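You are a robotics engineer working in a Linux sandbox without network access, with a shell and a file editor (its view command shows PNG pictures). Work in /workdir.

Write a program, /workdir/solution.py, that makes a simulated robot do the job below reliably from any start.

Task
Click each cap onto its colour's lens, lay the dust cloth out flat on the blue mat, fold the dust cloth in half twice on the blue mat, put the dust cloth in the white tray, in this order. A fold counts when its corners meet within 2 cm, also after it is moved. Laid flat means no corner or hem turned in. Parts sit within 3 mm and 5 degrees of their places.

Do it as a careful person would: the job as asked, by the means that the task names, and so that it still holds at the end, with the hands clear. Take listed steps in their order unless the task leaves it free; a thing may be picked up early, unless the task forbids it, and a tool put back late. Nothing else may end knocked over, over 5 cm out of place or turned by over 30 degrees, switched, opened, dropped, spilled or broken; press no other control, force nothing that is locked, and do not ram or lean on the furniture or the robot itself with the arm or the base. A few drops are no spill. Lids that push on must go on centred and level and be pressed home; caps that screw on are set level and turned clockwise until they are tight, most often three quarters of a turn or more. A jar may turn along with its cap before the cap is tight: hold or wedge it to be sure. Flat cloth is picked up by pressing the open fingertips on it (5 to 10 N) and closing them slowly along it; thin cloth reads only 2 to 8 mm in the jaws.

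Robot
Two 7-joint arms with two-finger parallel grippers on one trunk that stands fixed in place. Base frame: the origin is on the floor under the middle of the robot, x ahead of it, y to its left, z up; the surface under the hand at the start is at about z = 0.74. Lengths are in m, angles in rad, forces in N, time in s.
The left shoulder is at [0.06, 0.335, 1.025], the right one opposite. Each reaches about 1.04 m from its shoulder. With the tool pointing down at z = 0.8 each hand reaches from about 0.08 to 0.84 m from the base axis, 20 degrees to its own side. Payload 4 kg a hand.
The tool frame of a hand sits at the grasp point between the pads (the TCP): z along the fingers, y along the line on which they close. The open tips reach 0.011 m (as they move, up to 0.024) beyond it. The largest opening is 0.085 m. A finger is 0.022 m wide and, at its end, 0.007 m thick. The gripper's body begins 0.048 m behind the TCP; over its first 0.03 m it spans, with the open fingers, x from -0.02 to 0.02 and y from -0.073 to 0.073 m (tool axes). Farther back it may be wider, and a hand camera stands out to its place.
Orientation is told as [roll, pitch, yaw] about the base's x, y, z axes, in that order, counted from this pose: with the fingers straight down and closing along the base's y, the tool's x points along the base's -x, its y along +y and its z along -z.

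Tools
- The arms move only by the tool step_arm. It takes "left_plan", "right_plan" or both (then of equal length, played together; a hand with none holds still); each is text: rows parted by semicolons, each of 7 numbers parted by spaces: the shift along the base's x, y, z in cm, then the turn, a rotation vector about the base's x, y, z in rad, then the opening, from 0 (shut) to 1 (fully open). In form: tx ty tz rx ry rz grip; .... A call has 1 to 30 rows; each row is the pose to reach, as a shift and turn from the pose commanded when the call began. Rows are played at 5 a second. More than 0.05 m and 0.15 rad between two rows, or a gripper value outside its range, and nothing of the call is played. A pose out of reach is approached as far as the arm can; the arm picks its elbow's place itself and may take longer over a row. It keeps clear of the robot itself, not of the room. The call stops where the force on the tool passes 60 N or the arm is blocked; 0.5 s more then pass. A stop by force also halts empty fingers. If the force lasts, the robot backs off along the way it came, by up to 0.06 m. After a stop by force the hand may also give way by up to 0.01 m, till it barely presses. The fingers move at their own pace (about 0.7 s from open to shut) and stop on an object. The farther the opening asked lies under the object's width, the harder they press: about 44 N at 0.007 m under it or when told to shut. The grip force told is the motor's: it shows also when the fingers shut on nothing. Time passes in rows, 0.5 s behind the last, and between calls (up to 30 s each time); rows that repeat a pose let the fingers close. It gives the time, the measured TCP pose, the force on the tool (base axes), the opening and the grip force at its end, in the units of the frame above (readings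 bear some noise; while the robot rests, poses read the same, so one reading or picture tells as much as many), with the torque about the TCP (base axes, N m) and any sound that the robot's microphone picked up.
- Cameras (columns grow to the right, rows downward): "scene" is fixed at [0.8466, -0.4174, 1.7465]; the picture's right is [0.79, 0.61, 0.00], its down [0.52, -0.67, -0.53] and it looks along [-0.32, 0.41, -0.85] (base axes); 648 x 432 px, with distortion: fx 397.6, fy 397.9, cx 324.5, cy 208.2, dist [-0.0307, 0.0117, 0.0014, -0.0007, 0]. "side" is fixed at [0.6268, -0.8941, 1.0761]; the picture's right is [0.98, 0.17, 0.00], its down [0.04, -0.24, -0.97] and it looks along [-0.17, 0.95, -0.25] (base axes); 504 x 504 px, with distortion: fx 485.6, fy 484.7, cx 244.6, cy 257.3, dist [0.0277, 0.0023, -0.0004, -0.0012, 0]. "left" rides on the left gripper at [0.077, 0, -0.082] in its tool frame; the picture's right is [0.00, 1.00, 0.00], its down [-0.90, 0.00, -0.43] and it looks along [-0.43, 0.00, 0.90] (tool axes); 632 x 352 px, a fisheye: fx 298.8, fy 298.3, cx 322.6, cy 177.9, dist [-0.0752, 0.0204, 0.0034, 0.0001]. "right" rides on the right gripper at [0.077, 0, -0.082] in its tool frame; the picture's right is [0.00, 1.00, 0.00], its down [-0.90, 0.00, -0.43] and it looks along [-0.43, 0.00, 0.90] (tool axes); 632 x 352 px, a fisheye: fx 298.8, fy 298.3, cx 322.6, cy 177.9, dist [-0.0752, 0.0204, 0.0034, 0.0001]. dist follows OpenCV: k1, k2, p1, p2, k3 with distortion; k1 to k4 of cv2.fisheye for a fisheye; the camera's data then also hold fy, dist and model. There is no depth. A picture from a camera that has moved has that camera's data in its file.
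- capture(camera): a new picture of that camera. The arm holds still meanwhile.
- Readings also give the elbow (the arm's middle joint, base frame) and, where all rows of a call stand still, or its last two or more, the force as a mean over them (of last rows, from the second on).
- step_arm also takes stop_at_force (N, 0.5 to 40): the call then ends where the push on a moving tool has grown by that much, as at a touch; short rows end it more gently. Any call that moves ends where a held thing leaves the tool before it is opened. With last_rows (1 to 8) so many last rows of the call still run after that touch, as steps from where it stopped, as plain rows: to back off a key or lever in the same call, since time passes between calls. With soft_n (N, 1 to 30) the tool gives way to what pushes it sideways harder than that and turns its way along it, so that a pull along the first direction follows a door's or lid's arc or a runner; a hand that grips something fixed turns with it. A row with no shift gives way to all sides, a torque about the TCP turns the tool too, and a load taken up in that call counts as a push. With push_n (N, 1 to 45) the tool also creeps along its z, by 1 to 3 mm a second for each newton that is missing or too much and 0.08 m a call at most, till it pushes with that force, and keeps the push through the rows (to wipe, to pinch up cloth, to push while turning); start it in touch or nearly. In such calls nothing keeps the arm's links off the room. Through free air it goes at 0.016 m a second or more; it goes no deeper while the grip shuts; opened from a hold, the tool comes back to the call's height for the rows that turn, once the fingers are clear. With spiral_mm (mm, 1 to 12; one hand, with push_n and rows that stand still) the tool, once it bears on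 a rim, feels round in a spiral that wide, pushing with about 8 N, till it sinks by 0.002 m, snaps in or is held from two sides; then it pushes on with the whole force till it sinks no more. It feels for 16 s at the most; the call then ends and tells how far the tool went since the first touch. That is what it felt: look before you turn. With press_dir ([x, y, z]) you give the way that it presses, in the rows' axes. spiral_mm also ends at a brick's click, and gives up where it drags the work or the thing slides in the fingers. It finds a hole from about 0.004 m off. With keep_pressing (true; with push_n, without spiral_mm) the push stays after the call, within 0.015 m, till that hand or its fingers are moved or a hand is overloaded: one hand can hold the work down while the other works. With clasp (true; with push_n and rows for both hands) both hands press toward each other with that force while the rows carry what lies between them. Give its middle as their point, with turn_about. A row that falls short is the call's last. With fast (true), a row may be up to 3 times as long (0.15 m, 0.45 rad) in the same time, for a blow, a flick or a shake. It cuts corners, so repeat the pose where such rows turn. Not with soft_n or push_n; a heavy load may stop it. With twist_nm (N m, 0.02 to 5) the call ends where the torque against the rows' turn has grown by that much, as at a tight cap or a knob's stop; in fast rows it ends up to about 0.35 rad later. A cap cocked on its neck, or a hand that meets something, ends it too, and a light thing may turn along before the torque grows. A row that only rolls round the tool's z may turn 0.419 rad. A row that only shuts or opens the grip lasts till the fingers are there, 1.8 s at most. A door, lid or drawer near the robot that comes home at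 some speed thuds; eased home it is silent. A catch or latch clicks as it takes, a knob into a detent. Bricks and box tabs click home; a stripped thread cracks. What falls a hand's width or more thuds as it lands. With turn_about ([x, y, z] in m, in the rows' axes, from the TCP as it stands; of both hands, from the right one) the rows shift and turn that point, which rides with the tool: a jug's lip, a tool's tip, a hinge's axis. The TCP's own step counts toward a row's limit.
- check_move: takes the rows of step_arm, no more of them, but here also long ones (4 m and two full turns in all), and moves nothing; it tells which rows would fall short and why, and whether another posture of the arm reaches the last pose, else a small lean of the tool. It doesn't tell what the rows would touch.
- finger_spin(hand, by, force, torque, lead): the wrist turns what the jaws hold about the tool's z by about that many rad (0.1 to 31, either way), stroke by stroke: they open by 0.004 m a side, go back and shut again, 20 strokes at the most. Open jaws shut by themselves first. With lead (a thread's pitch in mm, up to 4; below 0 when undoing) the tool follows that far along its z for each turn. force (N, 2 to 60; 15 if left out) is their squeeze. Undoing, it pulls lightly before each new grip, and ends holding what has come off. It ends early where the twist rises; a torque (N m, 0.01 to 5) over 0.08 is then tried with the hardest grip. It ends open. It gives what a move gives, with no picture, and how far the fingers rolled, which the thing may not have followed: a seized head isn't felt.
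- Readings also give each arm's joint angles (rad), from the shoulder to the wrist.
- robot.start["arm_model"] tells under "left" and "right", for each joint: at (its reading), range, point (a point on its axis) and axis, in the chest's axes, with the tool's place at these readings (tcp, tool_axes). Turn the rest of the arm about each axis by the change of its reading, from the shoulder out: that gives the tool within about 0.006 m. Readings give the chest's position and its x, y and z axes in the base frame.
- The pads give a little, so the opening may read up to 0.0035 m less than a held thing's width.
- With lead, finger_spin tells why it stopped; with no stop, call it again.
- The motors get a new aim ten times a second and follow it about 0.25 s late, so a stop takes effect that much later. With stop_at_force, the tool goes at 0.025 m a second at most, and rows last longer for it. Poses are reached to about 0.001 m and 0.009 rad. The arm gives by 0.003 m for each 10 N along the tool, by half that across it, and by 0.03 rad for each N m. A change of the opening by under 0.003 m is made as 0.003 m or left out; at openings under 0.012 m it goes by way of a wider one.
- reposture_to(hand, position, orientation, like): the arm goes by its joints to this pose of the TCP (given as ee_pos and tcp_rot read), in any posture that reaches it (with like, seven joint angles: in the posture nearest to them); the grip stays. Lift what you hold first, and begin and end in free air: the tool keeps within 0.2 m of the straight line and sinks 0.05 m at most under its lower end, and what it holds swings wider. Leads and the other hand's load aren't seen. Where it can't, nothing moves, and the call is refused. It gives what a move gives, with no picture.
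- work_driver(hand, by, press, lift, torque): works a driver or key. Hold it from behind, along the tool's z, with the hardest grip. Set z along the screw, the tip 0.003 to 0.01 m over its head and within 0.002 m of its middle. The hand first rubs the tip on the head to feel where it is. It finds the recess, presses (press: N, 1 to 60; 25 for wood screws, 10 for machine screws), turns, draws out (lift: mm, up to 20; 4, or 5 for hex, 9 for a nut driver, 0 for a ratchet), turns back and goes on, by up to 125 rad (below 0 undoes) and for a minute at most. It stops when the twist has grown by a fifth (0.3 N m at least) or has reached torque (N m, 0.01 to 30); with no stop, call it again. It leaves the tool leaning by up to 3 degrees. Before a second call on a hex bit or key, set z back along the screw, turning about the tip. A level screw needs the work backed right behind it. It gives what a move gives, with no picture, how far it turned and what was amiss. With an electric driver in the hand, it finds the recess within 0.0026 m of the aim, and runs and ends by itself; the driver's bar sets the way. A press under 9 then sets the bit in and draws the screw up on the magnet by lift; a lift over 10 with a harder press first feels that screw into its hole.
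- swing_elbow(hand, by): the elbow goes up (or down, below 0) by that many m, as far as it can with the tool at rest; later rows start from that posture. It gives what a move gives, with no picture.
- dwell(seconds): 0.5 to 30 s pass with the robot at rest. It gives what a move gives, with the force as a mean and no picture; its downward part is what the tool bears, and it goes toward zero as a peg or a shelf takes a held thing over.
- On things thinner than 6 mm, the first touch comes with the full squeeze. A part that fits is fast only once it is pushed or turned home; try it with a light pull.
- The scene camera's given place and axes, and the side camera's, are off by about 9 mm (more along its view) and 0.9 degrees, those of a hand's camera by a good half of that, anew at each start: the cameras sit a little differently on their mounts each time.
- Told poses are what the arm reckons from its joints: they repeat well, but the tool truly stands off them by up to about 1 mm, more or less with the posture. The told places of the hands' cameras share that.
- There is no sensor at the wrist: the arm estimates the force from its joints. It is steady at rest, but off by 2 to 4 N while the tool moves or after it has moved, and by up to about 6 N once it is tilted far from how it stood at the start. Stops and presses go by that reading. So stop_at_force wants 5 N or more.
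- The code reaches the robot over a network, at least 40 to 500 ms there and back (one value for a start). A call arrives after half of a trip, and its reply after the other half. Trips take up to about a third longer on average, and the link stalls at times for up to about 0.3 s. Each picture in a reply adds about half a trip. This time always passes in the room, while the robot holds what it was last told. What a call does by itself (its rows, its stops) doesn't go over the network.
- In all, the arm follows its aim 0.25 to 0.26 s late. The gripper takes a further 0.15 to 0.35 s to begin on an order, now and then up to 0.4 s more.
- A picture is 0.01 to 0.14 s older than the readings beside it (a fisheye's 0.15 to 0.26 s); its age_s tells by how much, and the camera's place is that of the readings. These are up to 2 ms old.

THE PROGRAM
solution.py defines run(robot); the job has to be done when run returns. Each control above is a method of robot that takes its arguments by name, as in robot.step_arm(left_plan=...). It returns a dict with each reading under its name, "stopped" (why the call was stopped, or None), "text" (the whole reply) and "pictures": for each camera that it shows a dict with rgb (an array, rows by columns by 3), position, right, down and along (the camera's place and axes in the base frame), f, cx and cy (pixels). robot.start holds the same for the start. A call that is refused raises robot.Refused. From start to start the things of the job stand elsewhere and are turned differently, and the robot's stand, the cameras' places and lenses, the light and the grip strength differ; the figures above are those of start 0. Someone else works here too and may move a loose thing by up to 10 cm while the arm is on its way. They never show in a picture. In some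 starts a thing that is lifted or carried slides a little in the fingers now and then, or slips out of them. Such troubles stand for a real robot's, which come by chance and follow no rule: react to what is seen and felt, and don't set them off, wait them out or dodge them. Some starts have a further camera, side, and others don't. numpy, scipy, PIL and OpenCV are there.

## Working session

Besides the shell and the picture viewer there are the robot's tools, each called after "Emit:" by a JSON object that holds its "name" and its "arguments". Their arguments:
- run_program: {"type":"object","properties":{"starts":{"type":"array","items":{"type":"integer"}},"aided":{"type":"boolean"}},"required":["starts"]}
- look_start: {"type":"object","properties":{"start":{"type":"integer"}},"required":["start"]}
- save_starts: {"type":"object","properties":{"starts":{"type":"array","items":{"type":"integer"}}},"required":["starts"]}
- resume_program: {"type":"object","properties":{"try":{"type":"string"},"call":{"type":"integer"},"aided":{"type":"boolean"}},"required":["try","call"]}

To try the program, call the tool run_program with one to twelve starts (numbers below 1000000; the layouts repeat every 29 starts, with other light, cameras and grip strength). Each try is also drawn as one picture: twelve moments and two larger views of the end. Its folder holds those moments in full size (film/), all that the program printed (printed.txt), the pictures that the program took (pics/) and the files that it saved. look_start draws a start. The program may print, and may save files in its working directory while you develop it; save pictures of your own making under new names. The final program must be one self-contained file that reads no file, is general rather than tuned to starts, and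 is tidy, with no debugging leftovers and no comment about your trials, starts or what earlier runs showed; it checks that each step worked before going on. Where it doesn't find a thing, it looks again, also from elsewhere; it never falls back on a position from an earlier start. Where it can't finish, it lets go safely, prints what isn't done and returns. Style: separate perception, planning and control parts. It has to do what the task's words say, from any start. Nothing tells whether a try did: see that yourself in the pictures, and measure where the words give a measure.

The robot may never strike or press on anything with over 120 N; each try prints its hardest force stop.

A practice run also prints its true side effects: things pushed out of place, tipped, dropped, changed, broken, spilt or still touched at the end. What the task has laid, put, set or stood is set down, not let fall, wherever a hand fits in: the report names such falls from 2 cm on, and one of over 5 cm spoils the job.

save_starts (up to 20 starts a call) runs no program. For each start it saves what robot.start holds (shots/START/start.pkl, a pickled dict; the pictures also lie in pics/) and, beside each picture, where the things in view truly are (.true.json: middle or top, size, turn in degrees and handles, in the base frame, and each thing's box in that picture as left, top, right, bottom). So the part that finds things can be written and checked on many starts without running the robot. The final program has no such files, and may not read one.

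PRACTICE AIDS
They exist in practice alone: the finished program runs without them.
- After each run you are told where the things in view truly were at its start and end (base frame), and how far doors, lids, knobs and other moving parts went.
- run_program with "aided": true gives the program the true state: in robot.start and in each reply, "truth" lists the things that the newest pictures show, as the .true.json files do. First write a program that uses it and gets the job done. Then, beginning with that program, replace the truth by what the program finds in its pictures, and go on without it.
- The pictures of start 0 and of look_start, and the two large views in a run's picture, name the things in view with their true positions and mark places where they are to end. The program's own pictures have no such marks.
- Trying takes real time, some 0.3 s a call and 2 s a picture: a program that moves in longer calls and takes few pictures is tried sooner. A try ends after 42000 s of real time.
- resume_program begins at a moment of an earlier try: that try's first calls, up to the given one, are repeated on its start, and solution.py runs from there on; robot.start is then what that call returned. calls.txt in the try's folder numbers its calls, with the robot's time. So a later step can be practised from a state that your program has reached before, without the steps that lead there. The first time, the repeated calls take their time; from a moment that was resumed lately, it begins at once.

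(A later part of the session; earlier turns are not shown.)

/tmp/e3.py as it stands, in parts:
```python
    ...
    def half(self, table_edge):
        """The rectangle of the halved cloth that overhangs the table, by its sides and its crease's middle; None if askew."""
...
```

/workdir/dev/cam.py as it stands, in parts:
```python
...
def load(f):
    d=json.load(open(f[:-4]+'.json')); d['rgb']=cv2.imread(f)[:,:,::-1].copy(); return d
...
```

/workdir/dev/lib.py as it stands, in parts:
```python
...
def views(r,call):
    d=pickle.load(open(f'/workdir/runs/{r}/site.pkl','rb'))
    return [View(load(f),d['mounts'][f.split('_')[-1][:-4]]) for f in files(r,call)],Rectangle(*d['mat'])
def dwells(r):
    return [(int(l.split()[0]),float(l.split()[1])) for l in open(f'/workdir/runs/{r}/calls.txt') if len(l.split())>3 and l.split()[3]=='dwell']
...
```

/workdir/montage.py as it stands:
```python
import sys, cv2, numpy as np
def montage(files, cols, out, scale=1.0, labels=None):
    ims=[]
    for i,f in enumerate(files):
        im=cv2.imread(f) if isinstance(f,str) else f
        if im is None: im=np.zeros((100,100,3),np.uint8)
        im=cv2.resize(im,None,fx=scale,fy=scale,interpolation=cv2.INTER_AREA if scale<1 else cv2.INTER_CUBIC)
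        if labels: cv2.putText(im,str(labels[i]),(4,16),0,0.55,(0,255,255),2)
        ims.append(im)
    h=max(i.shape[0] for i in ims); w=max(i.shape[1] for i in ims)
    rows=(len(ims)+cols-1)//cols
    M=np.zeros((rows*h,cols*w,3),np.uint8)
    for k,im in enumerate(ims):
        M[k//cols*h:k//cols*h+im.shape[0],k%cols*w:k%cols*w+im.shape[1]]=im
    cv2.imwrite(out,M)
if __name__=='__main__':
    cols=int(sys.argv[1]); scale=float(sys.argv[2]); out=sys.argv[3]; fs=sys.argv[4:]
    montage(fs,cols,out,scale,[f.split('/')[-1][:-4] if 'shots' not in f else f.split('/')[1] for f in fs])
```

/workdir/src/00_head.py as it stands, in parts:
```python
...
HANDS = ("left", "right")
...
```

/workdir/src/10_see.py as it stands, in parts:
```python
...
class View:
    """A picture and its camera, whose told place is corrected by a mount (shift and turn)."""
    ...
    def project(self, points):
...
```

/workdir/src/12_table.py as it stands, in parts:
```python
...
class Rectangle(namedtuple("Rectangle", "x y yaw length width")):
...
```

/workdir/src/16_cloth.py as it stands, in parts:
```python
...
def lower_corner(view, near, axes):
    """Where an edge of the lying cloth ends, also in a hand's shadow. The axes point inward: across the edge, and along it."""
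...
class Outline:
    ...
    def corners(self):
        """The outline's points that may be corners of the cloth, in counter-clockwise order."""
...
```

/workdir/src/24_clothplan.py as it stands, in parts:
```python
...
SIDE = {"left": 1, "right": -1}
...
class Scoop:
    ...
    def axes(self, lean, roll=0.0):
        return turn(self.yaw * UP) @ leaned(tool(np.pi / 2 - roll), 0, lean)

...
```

```bash
cd /workdir && cat src/30_arms.py src/20_kin.py && cat dev/lib.py dev/sum.py dev/lg.sh; for s in 122_start26 123_start26; do echo == $s; grep -v STEP runs/$s/log.txt | tail -22 | cut -c1-220; done
```

```text
# ---------------------------------------------------------------------------
# Control: the arms
# ---------------------------------------------------------------------------

EMPTY_WIDTH = 0.001
USUAL_POSTURE = [0, 0.5, 0, 1.4, 0, 1.3, 0]


class Arms:
    """Plays absolute poses on the robot and keeps its newest readings."""

    def __init__(self, robot):
        self.robot = robot
        self.reading = robot.start
        self.snaps = 0
        self.mounts = {camera: np.zeros(6) for camera in robot.start["pictures"]}
        self.grip = {hand: min(1.0, robot.start[hand + "_width"] / FULL_OPENING) for hand in HANDS}

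    def pose(self, hand):
        R = Rotation.from_euler("xyz", self.reading[hand + "_tcp_rot"]).as_matrix() @ TOOL_DOWN
        return Pose(np.array(self.reading[hand + "_ee_pos"], float), R, self.grip[hand])

    def width(self, hand):
        return self.reading[hand + "_width"]

    def force(self, hand):  # DEV
        return np.array(self.reading[hand + "_force"], float)  # DEV
  # DEV
    def note(self, reading):
        self.reading = reading
        self.snaps += any(line.startswith("heard") and ("snap" in line or "click" in line)
                          for line in reading["text"].splitlines())
        return reading

    def holds(self, hand):
        return self.grip[hand] == 0 and self.width(hand) > EMPTY_WIDTH

    def send(self, rows, options):
        plans = {}
        for hand, poses in rows.items():
            now = self.pose(hand)
            plans[hand + "_plan"] = "; ".join(
                " ".join("%.4f" % value for value in [*(100 * (pose.p - now.p)), *turn_between(now.R, pose.R), pose.grip])
                for pose in poses)
        try:
            self.note(self.robot.step_arm(**plans, **options))
        except self.robot.Refused as refusal:
            raise Trouble(f"a move was refused: {refusal}") from refusal
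        log_step(self, rows, options)  # DEV
        return self.reading["stopped"] or ""

    def play(self, rows, **options):
        """Plays rows of poses, a list for each hand, to their end or to a touch that the options wait for."""
        count = max(len(poses) for poses in rows.values())
        rows = {hand: poses + poses[-1:] * (count - len(poses)) for hand, poses in rows.items()}
        gaps = [hand_gap(*(rows[hand][k] if hand in rows else self.pose(hand) for hand in HANDS)) for k in range(count)]
        if min(gaps) < min(0, hand_gap(*map(self.pose, HANDS)) - 0.002):
            raise Trouble("the hands would meet")
        first = 0
        while True:
            part = {hand: poses[first:first + 30] for hand, poses in rows.items()}
            stopped = self.send(part, options)
            last_row = re.search(r"in row (\d+)", stopped)
            played = int(last_row[1]) if last_row else min(30, count - first)
            self.grip.update({hand: poses[played - 1].grip for hand, poses in part.items()})
            missed = max(np.linalg.norm(self.pose(hand).p - poses[played - 1].p) for hand, poses in part.items())
            if "blocked" in stopped or "its limit" in stopped or "out of reach" in self.reading["text"] and missed > 0.008:
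                raise Trouble("an arm could not go on")
            if first + played == count or stopped and "left the tool" not in stopped:
                return
            first += max(played - 1, 1)

    def follow(self, ways, step=0.045, **options):
        """Moves through waypoints, each a dict of poses by hand. A shut hand opens before it moves on."""
        now = {hand: self.pose(hand) for way in ways for hand in way}
        rows = {hand: [] for hand in now}
        for way in ways:
            goal = {**now, **{hand: reachable(hand, pose) for hand, pose in way.items()}}
            opens = any(now[hand].grip == 0 < goal[hand].grip for hand in now)
            count = max(rows_between(now[hand], goal[hand], step) for hand in now)
            for hand in now:
                rows[hand] += [now[hand]._replace(grip=goal[hand].grip)] * opens
                rows[hand] += [between(now[hand], goal[hand], k / count) for k in range(1, count + 1)]
            now = goal
        self.play(rows, **options)

    def winding(self, hand):
        model = self.robot.start["arm_model"][hand]
        return np.pi + np.sign(np.dot(model["axis"][6], model["tool_axes"][2])) * self.reading[hand + "_joint angles"][6]

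    def travel(self, goals, **options):
        """Moves through free air, rolling each wrist the way round that keeps it off its stop."""
        goals, rolls = {hand: reachable(hand, goal) for hand, goal in goals.items()}, {}
        for hand, goal in goals.items():
            shortest = swing_and_roll(self.pose(hand).R, goal.R)[1]
            wound, wanted = self.winding(hand), winding(hand, goal)
            rolls[hand] = wanted - wound + wrap(shortest - wanted + wound)
            if abs(wrap(wanted)) < WRIST_SLACK and -WRIST_SLACK < wound + shortest < 2 * np.pi + 2 * WRIST_SLACK:
                rolls[hand] = shortest
        count = max(rows_between(self.pose(hand), goal, 0.045, rolls[hand]) for hand, goal in goals.items())
        self.play({hand: [between(self.pose(hand), goal, k / count, rolls[hand]) for k in range(1, count + 1)]
                   for hand, goal in goals.items()}, **options)

    def straighten(self, hand, goal):
        """Goes to a pose by the joints, so that shoulder and wrist end up bent the usual way round, far from their ends."""
        angles = Rotation.from_matrix(goal.R @ TOOL_DOWN).as_euler("xyz")
        try:
            self.note(self.robot.reposture_to(hand=hand, position=goal.p.tolist(), orientation=angles.tolist(), like=USUAL_POSTURE))
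        except self.robot.Refused:
            log("straighten refused")  # DEV
            self.travel({hand: goal})
        log("straighten", self.reading["time_s"], str(self.reading[hand + "_joint angles"]))  # DEV

    def look(self, *cameras):
        """Pictures taken once the arms have come to rest."""
        self.note(self.robot.dwell(seconds=0.5))
        return [View(self.robot.capture(camera=camera)["pictures"][camera], self.mounts[camera]) for camera in cameras]

# ---------------------------------------------------------------------------
# Planning: hand poses
# ---------------------------------------------------------------------------

TOOL_DOWN = np.diag([-1.0, 1.0, -1.0])
SHOULDER = {"left": np.array([0.06, 0.335, 1.025]), "right": np.array([0.06, -0.335, 1.025])}
UPPER_ARM, FOREARM = 0.42, 0.315
WRIST_BACK = 0.309
WRIST_NEAREST, WRIST_REACH, WRIST_FARTHEST = 0.252, 0.718, 0.731
WRIST_SLACK = 0.2
TIP_AHEAD = 0.024
FINGER_HALF_WIDTH = 0.011
FULL_OPENING = 0.085
# Balls (x, y, z, radius) in the tool frame that enclose a hand, its camera and its wrist.
HAND_BALLS = np.array([
    [0, 0, 0.008, 0.016], [0, 0.035, -0.035, 0.022], [0, -0.035, -0.035, 0.022],
    [0, 0.045, -0.07, 0.022], [0, -0.045, -0.07, 0.022], [0, 0, -0.11, 0.042],
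    [0, 0, -0.16, 0.042], [0, 0, -0.21, 0.042], [0, 0, -0.26, 0.046], [0, 0, -0.309, 0.058],
    [0.085, 0, -0.098, 0.024], [0.058, 0.03, -0.155, 0.025], [0.058, -0.03, -0.155, 0.025],
    [-0.04, 0, -0.11, 0.026]])


def tool(yaw, tilt=0.0):
    """Tool axes at a yaw; a positive tilt points the fingers away from the camera's side."""
    return turn(yaw * UP) @ turn([0, -tilt, 0]) @ TOOL_DOWN


def leaned(R, toward, angle):
    """The axes R leaned so that the fingers point toward an azimuth."""
    return turn(angle * np.array([np.sin(toward), -np.cos(toward), 0])) @ R


def wrist_distance(hand, tcp, R):
    return np.linalg.norm(tcp - WRIST_BACK * R[:, 2] - SHOULDER[hand])


def in_reach(hand, tips, R, limit=WRIST_REACH):
    """R, leaned about the fingertips as little as the arm's reach demands."""
    axis = unit(np.cross(R[:, 2], tips - SHOULDER[hand]))
    for angle in np.arange(0, 1.6, 0.01) * np.sign(wrist_distance(hand, tips - TIP_AHEAD * R[:, 2], R) - 0.5):
        leaning = turn(angle * axis) @ R
        if WRIST_NEAREST <= wrist_distance(hand, tips - TIP_AHEAD * leaning[:, 2], leaning) <= limit:
            break
    return leaning


def tip_ahead(grip):
    """How far the fingertips reach beyond the TCP at an opening."""
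    return TIP_AHEAD - 0.013 * grip ** 2


def tips_of(pose):
    return pose.p + TIP_AHEAD * pose.R[:, 2]


def tips_at(hand, xy, height, R, grip=0.0, floor=MAT_Z, limit=WRIST_REACH):
    """The pose with the shut fingertips over xy, their lowest edge at a height over the floor."""
    R = in_reach(hand, point(xy, floor + height), R, limit)
    edge = FINGER_HALF_WIDTH * abs(R[2, 0]) + 0.007 * abs(R[2, 1])
    return Pose(point(xy, floor + height + edge) - TIP_AHEAD * R[:, 2], R, grip)


def reachable(hand, pose):
    """A pose, leaned about the fingertips where the arm could not take it otherwise."""
    R = in_reach(hand, tips_of(pose), pose.R, WRIST_FARTHEST)
    return Pose(tips_of(pose) - TIP_AHEAD * R[:, 2], R, pose.grip)


def balls(pose):
    return pose.p + HAND_BALLS[:, :3] @ pose.R.T


def hand_gap(first, second):
    """The clearance between two hands."""
    apart = np.linalg.norm(balls(first)[:, None] - balls(second)[None], axis=2)
    return float((apart - HAND_BALLS[:, 3, None] - HAND_BALLS[None, :, 3]).min())


def swing_and_roll(first, second):
    """The turn that aligns two tools' fingers, and the roll about the fingers that then remains."""
    axis = np.cross(first[:, 2], second[:, 2])
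    swing = axis * np.arctan2(np.linalg.norm(axis), first[:, 2] @ second[:, 2]) / max(np.linalg.norm(axis), 1e-9)
    rest = (turn(swing) @ first).T @ second
    return swing, float(np.arctan2(rest[1, 0], rest[0, 0]))


def rows_between(first, second, step, roll=None):
    """How many rows a move takes, so that none goes farther than a step or turns too much."""
    swing, shortest = swing_and_roll(first.R, second.R)
    angle = np.hypot(np.linalg.norm(swing), shortest if roll is None else roll)
    return int(np.ceil(max(np.linalg.norm(second.p - first.p) / step, angle / 0.14, 1)))


def between(first, second, share, roll=None):
    swing, shortest = swing_and_roll(first.R, second.R)
    R = turn(share * swing) @ first.R @ turn(share * (shortest if roll is None else roll) * UP)
    return Pose(first.p + share * (second.p - first.p), R, second.grip)


def winding(hand, pose):
    """How far a pose rolls the wrist from its stop (0 to 2 pi), where the camera faces the raised elbow."""
    wrist = pose.p - WRIST_BACK * pose.R[:, 2]
    way = unit(wrist - SHOULDER[hand])
    span = min(np.linalg.norm(wrist - SHOULDER[hand]), UPPER_ARM + FOREARM)
    along = (UPPER_ARM ** 2 - FOREARM ** 2 + span ** 2) / (2 * span)
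    elbow = SHOULDER[hand] + along * way + np.sqrt(max(UPPER_ARM ** 2 - along ** 2, 0)) * unit(UP - way * way[2])
    return -azimuth((elbow - wrist) @ pose.R) % (2 * np.pi)

import sys,glob,json,pickle; sys.path.insert(0,'/workdir/dev'); sys.path.insert(0,'/workdir')
from cam import load; from layouts import things; from montage import montage
for _f in sorted(glob.glob('/workdir/src/[0-8]*.py')): exec(compile(open(_f).read(),_f,'exec'))
def files(r,call):
    """pictures taken by the captures that follow this dwell call"""
    r='/workdir/runs/'+r; L=[l.split() for l in open(r+'/calls.txt') if len(l.split())>3 and l.split()[0].isdigit()]
    caps=[int(l[0]) for l in L if l[3]=='capture']; fs=[f for f in sorted(glob.glob(r+'/pics/*.png')) if not f.split('/')[-1].startswith('000')]
    caps=caps[len(caps)-len(fs):]; out=[]; k=call+1
    while k in caps: out.append(fs[caps.index(k)]); k+=1
    return out
def views(r,call):
    d=pickle.load(open(f'/workdir/runs/{r}/site.pkl','rb'))
    return [View(load(f),d['mounts'][f.split('_')[-1][:-4]]) for f in files(r,call)],Rectangle(*d['mat'])
def dwells(r):
    return [(int(l.split()[0]),float(l.split()[1])) for l in open(f'/workdir/runs/{r}/calls.txt') if len(l.split())>3 and l.split()[3]=='dwell']
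def at(r,t): return min(dwells(r),key=lambda d:abs(d[1]-t))[0]
def crop(v,xy,h,size=330,z=0.748):
    P=v.project(np.array([[xy[0]+i*h,xy[1]+j*h,z] for i in(-1,1) for j in(-1,1)])); c=v.project(np.array([xy[0],xy[1],z])); n=int(np.ptp(P,axis=0).max())
    return cv2.resize(cv2.getRectSubPix(v.rgb[:,:,::-1].copy(),(n,n),tuple(map(float,c))),(size,size),interpolation=cv2.INTER_CUBIC)
import sys,re,glob
for d in sorted(glob.glob(f'/workdir/runs/{sys.argv[1]}_start*')):
    t=open(d+'/log.txt').read(); g=lambda p: re.findall(p,t)
    print(d.split('start')[-1].rjust(3),'caps',*g(r'CAPS (.*)'),'| spreads',len(g(r'\nspread')),'slides',len(g(r' slide ')),'| half',*g(r'CLOTH half.*\] (\d\d:.*) open'),'| before',*g(r'before (.*) w'),'| end',*g(r'  stow (.*) w')[-1:],'|',*g(r'DONE (.*)'),*g(r'(CRASH)'))
    tr=g(r'TROUBLE (.*)')
    if tr: print('      ','; '.join(f'{x} x{tr.count(x)}' for x in dict.fromkeys(tr)))
#!/bin/bash
# lg.sh run [grep-v pattern]
for d in /workdir/runs/$1_start*; do echo "== ${d##*start}"; grep -v "${2:-^$}" $d/log.txt | cut -c1-${3:-200}; done
== 122_start26
 CLOTH half t372 [501 -133 744] [401 144 728] 21:4 30:2 open 0.52 top 0.769
half [535 41 403 198 301] True ([-1.0 3.2] [-1.6 -1.1 -0.0 1.7 2.5] 518)
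 scoop overhang 0.0350 (r c1 w2.9 [-12.7 0.6 -19.0])
  rot 8 moved [-1.0 0.9] [-1.9 1.3] [11.6 14.1] [10.9 16.9] [-1.2 -1.5]
  released [1.3 -8.8] [3.0 -22] [9.2 -29] [3.4 -11.2]
straighten 423.3000 [0.005, 0.843, -0.979, 0.778, 0.478, 1.599, 0.911]
 CLOTH overview t426 [507 -143 744] [515 -153 746] 10:13 20:21 21:10 30:3 31:10 32:18 open 0.28 top 0.763
tray left [680 485 54 264 215] 1.0000 None
folded [549 -39 643 197 156] area 1.091 True ([-1.6 6.9] [-3.0 -1.7 0.0 1.9 8.1] 649)
   stow [7.4 -10.4] [16.3 -13.9] [2.9 -1.2] max 21 w85.0
in tray 0.5216
   before [0.4 -12.8] [5.8 -21] [1.8 -2.6] max 21 w85.0
   drawn [0.7 -11.0] [7.1 -20] [2.3 -1.7] max 21 w60.1
  at [4.6 16.4] [5.3 5.4] [11.7 -3.8] [6.9 14.7]
 scoop overhang 0.0233 (l c0 w4.3 [15.8 1.3 -19.8])
   scooped [0.8 -12.0] [1.2 -21] [1.3 -1.8] max 22 w4.3
tray left [682 486 54 264 215] 0.8333 None
tray left [680 485 55 264 215] 1.0000 None
folded [677 490 60 197 153] area 1.007 True ([-1.7 4.0] [-4.6 -2.3 0.0 2.9 6.1] 359)
   stow [1.5 -9.1] [8.0 -18.5] [3.9 -1.2] max 20 w85.3
in tray -0.0232
DONE (the red cap) 481.6000
== 123_start26
site 371.5000 (122_start26)
 CLOTH half t373 [501 -133 744] [401 144 728] 21:4 30:2 open 0.52 top 0.769
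half [535 41 404 198 301] True ([-1.0 3.2] [-1.5 -1.0 0.0 1.8 2.6] 516)
 scoop overhang 0.0351 (r c1 w2.9 [-12.6 0.1 -19.4])
  row 9 [-4.1 4.8] [26 219] [27 219] [-4.1 4.8]
  row 12 [-3.9 2.5] [24 160] [24 159] [-3.9 2.5]
  row 15 [-3.0 2.1] [18.8 102] [18.4 101] [-3.9 2.5]
  row 18 [-3.0 2.1] [13.2 53] [12.4 51] [-3.4 1.2]
  row 21 [-3.0 2.1] [7.6 19.4] [6.3 18.8] [-2.0 -0.5]
rot 7.9
  land1 [-2.9 -6.5] [10.1 5.5] [10.1 5.5] [-1.8 -8.4]
  land2 [-3.5 -7.3] [24 6.7] [23 5.8] [-1.4 -9.7]
  opened [4.4 -9.7] [-0.7 5.0] [0.3 6.7] [5.6 -11.6]
  r up [3.0 -10.1] [7.3 -24] [9.4 -27] [5.6 -11.6]
  l up [3.9 -10.6] [7.3 -24] [9.4 -27] [5.6 -11.6]
```

```bash
cd /workdir && ls runs/123_start26/pics | tail -30 && cat dev/montage.py && cat runs/123_start26/calls.txt | tail -50 | cut -c1-100
```

```text
316_scene.json
316_scene.png
319_left.json
319_left.png
320_right.json
320_right.png
321_scene.json
321_scene.png
323_left.json
323_left.png
324_right.json
324_right.png
328_left.json
328_left.png
329_right.json
329_right.png
330_scene.json
330_scene.png
334_left.json
334_left.png
335_right.json
335_right.png
336_scene.json
336_scene.png
339_left.json
339_left.png
340_right.json
340_right.png
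341_scene.json
341_scene.pngcat: dev/montage.py: No such file or directory
```

```bash
cd /workdir && ls runs/123_start26/pics/*.png | tail -22; python3 - <<'E'
import cv2,numpy as np,glob
fs=sorted(glob.glob('/workdir/runs/123_start26/pics/*_right.png'))[-4:]+sorted(glob.glob('/workdir/runs/123_start26/pics/*_left.png'))[-4:]
ims=[cv2.imread(f) for f in fs]
out=np.vstack([np.hstack([ims[i],ims[i+4]]) for i in range(4)])
cv2.imwrite('/tmp/m.png',out); print(fs,out.shape)
E
```

```text
runs/123_start26/pics/305_right.png
runs/123_start26/pics/306_scene.png
runs/123_start26/pics/309_left.png
runs/123_start26/pics/310_right.png
runs/123_start26/pics/311_scene.png
runs/123_start26/pics/314_left.png
runs/123_start26/pics/315_right.png
runs/123_start26/pics/316_scene.png
runs/123_start26/pics/319_left.png
runs/123_start26/pics/320_right.png
runs/123_start26/pics/321_scene.png
runs/123_start26/pics/323_left.png
runs/123_start26/pics/324_right.png
runs/123_start26/pics/328_left.png
runs/123_start26/pics/329_right.png
runs/123_start26/pics/330_scene.png
runs/123_start26/pics/334_left.png
runs/123_start26/pics/335_right.png
runs/123_start26/pics/336_scene.png
runs/123_start26/pics/339_left.png
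runs/123_start26/pics/340_right.png
runs/123_start26/pics/341_scene.png
['/workdir/runs/123_start26/pics/324_right.png', '/workdir/runs/123_start26/pics/329_right.png', '/workdir/runs/123_start26/pics/335_right.png', '/workdir/runs/123_start26/pics/340_right.png', '/workdir/runs/123_start26/pics/323_left.png', '/workdir/runs/123_start26/pics/328_left.png', '/workdir/runs/123_start26/pics/334_left.png', '/workdir/runs/123_start26/pics/339_left.png'] (1408, 1264, 3)
```

View /tmp/m.png

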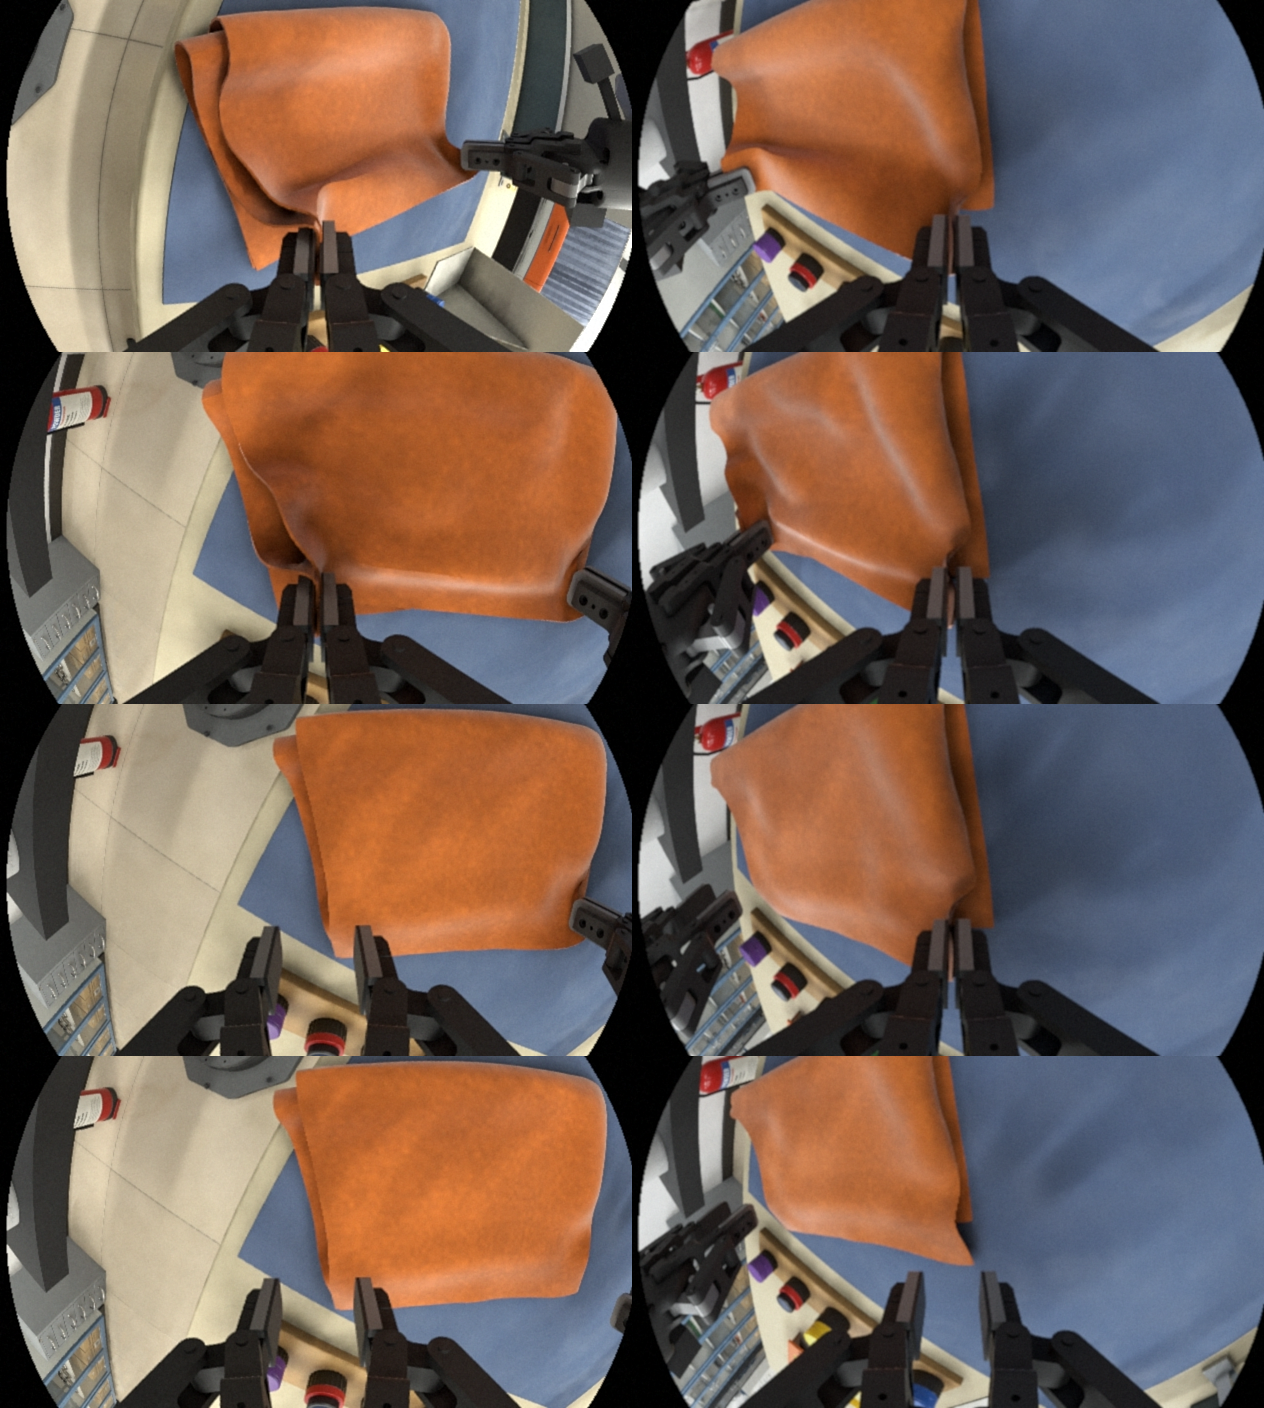

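```bash
cd /workdir && cat dev/film.py; sed -n 1,97p src/10_see.py | grep -n "def \|class "; cat > dev/top.py <<'E'
from lib import *
def top(f,half,mount=None,z=0.745,px=1.4,lo=(-0.06,-0.05),hi=(0.26,0.33)):
    v=View(load(f),np.zeros(6) if mount is None else mount)
    xs=np.arange(lo[0],hi[0],px/1000); ys=np.arange(hi[1],lo[1],-px/1000)
    g=np.stack(np.meshgrid(xs,ys),-1); P=half.corners[0]+g@half.axes
    uv=v.project(np.dstack([P,np.full(P.shape[:2],z)]).reshape(-1,3)).reshape(*P.shape[:2],2).astype(np.float32)
    im=cv2.remap(v.rgb[:,:,::-1].copy(),uv[...,0],uv[...,1],cv2.INTER_CUBIC)
    q=lambda x,y:(int((x-lo[0])*1000/px),int((hi[1]-y)*1000/px))
    cv2.rectangle(im,q(0,0),q(half.length,half.width),(0,255,0),1); cv2.line(im,q(0,half.width/2),q(half.length,half.width/2),(0,255,0),1)
    return im
if __name__=='__main__':
    r=sys.argv[1]; half=Rectangle(*[float(a)/1000 for a in sys.argv[2:7]]); n=int(sys.argv[7])
    fs=sorted(glob.glob(f'/workdir/runs/{r}/pics/*_scene.png'))[-n:]
    ims=[top(f,half) for f in fs]; ims+=[ims[0]*0]*(-len(ims)%4)
    cv2.imwrite('/tmp/m.png',np.vstack([np.hstack(ims[i:i+4]) for i in range(0,len(ims),4)])); print([f[-13:] for f in fs])
E
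cd dev && python3 top.py 123_start26 535 41 404 198 301 8
```

```text
import sys; sys.path.insert(0,'/workdir/dev')
from lib import *
r=glob.glob(f'/workdir/runs/{sys.argv[1]}_start*')[0]; n=int(sys.argv[2]); m=pickle.load(open(r+'/site.pkl','rb'))['mat']; cols=[]
for l,rr,sc in zip(*(sorted(glob.glob(f'{r}/pics/*{c}.png'))[-n:] for c in ('left','right','scene'))):
    v=View(load(sc),np.zeros(6)); c=v.project(np.array([0.54,m[1]-0.01,0.78])); k=np.linalg.norm(v.told_place-[0.54,m[1],0.78]); w=int(0.36*v.focal[0]/k)
    s=cv2.resize(cv2.getRectSubPix(v.rgb[:,:,::-1].copy(),(w,int(w*0.75)),tuple(map(float,c))),(320,240),interpolation=cv2.INTER_CUBIC)
    cols.append(np.vstack([cv2.resize(cv2.imread(f)[:,60:572],(320,220),interpolation=cv2.INTER_AREA) for f in (l,rr)]+[s]))
cols+=[cols[0]*0]*(-len(cols)%4)
cv2.imwrite('/workdir/v/a.png',np.vstack([np.hstack(cols[i:i+4]) for i in range(0,len(cols),4)]))
21:class View:
24:    def __init__(self, picture, mount):
39:    def frame(self, mount=None):
43:    def bearings(self, pixels):
50:    def on_level(self, bearings, z, mount=None):
56:    def project(self, points):
73:    def paint(self, name):
79:    def edges(self, name):
84:def edges(level, contrast=0.08):
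['301_scene.png', '306_scene.png', '311_scene.png', '316_scene.png', '321_scene.png', '330_scene.png', '336_scene.png', '341_scene.png']
```

View /tmp/m.png

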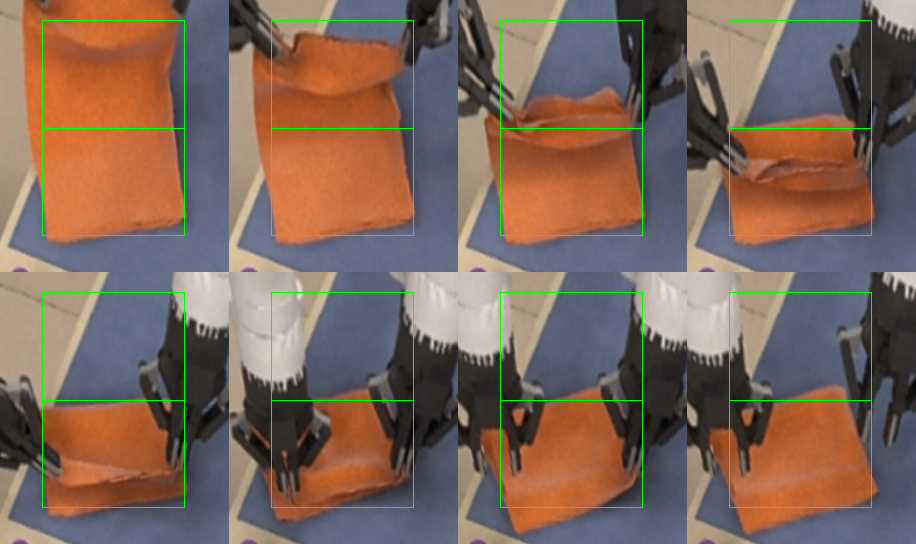

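```bash
cd /workdir && for d in runs/1[0-2]*_start* runs/09[5-9]_start*; do if grep -q "  rot " $d/log.txt 2>/dev/null; then echo "${d#runs/} $(grep -m1 '^half' $d/log.txt | cut -c6-27) $(grep -m1 'scoop overhang' $d/log.txt | cut -c17-) |$(grep -m1 '  rot ' $d/log.txt | cut -c2-28) |$(grep -m1 '  released' $d/log.txt | cut -c11-)"; fi; done | sed 's/_start/s/' | cut -c1-190 | tail -48
```

```text
122s10 [534 42 413 197 300] T 0.0347 (r c1 w2.8 [-15.9 -0.1 -20]) | rot 4 moved [-1.2 3.5] [-1 | [4.0 3.3] [2.0 -2.5] [3.9 1.0] [5.2 -0.8]
122s18 [528 45 391 196 299] T 0.0364 (r c1 w2.9 [-13.6 -0.6 -13.3]) | rot -3 moved [1.7 10.1] [1 | [0.2 6.2] [2.3 0.2] [3.1 -6.5] [0.8 5.0]
122s20 [535 40 408 199 300] T 0.0357 (r c1 w2.5 [-12.8 0.4 -17.7]) | rot 7 moved [-5.6 1.2] [0. | [1.1 -14.6] [7.2 -24] [9.6 -22] [6.1 -14.0]
122s23 [534 0.4 399 198 301]  0.0352 (r c1 w2.7 [-11.4 1.0 -20]) | rot -0 moved [0.1 3.3] [-0 | [-6.9 -7.3] [-0.7 -0.2] [12.7 0.8] [-5.2 -5.8]
122s26 [535 41 403 198 301] T 0.0350 (r c1 w2.9 [-12.7 0.6 -19.0]) | rot 8 moved [-1.0 0.9] [-1 | [1.3 -8.8] [3.0 -22] [9.2 -29] [3.4 -11.2]
122s3 [535 39 395 197 300] T 0.0330 (r c1 w2.4 [-11.8 0.2 -19.7]) | rot -2 moved [1.0 8.4] [-0 | [10.4 -3.9] [6.3 -3.4] [23 -0.0] [11.3 -4.3]
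```

```bash
cd /workdir && for d in runs/0[6-9]*_start* runs/1[01]*_start*; do if grep -q "rot -\?[0-9]" $d/log.txt 2>/dev/null; then echo "${d#runs/} $(grep -m1 'rot -\?[0-9]' $d/log.txt | cut -c1-90) |$(grep -m1 'released' $d/log.txt | cut -c11-)"; fi; done | sed 's/_start/s/' | cut -c1-170 | tail -40
```

```text
089s1 FLIP 0 (0.0120 1) start [2.8 3.3] moved [-1.7 6.2] rot -2 err [-0.3 -0.8] drag [-15.5 -9.5 |
089s14 FLIP 0 (0 1.2500) start [2.6 1.5] moved [-7.7 11.7] rot -4 err [-0.4 0.5] drag [-12.5 -2.8 |
089s19 FLIP 0 (0 1) start [0.1 1.8] moved [-1.9 -1.9] rot 0 err [-2.5 -1.1] drag [-14.3 -24] gap  |
089s7 FLIP 0 (0.0120 1.1200) start [0.6 3.8] moved [-0.9 11.1] rot -1 err [-0.0 -0.4] drag [-9.0 |
090s17   short rot 1 [-4.9 -8.0] [16.8 37] [14.9 40] [-4.9 -8.0] | [-16.9 -18.1] [-3.9 6.8] [-18.4 8.7] [-16.9 -18.1]
091s10   rot 2 moved [1.8 14.9] [-0.3 0.6] [8.5 5.3] [6.7 8.4] [-0.3 0.6] | [4.5 3.9] [-0.4 2.9] [5.5 -1.0] [5.9 2.1]
091s12   rot 2 moved [-1.2 3.7] [1.2 1.7] [11.0 13.8] [10.4 17.3] [3.0 0.9] | [10.8 -3.7] [2.4 4.5] [17.5 -5.7] [13.9 -4.0]
091s15   rot 7 moved [-5.8 2.8] [0.2 1.6] [13.2 8.0] [12.6 13.0] [-0.3 0.8] | [-0.4 -9.5] [0.2 -14.5] [1.7 -11.9] [-0.1 -10.9]
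091s16   rot -1 moved [-7.0 3.7] [-0.8 0.9] [13.9 11.3] [12.7 19.3] [-0.8 0.9] | [-6.1 -4.5] [-6.1 -4.5] [-3.9 -4.3] [-4.9 -4.0]
091s2   rot 0 moved [0.4 9.6] [3.9 -11.3] [-2.2 23] [8.1 5.3] [0.3 1.8] | [2.0 -19.2] [-9.9 5.7] [4.7 -0.9] [-3.8 -6.3]
091s9   rot 0 moved [-1.0 9.6] [-1.3 0.4] [7.8 11.8] [7.4 10.8] [-0.9 1.3] | [7.6 -12.0] [3.0 -2.5] [15.4 -1.2] [9.0 -11.5]
```

```bash
cd /workdir/dev && cat > t1.py <<'E'
from lib import *
r='123_start26'; half=Rectangle(.535,.041,.404,.198,.301); ims=[]
for c,t in dwells(r)[-8:-3]:
    vs,mat=views(r,c); out=[]
    for hand,v,near in zip(HANDS,vs,half.corners[[1,0]]):
        try: p=lower_corner(v,near,half.axes*[[-SIDE[hand]],[1]]); out.append(np.round(1000*(p-near)@half.axes.T))
        except Trouble as e: out.append(None)
    print(c,out); ims.append(np.hstack([cv2.resize(v.rgb[:,:,::-1],(474,264),interpolation=cv2.INTER_AREA) for v in vs[:2]]))
cv2.imwrite('/tmp/m.png',np.vstack(ims[:4]))
E
python3 t1.py
```

```text
262 [None, array([-5.,  3.])]
267 [array([-9., 27.]), array([-5.,  3.])]
272 [array([-6., 29.]), array([-4.,  2.])]
277 [array([-6., 28.]), array([-2.,  1.])]
281 [array([-6., 28.]), array([-2.,  1.])]
```

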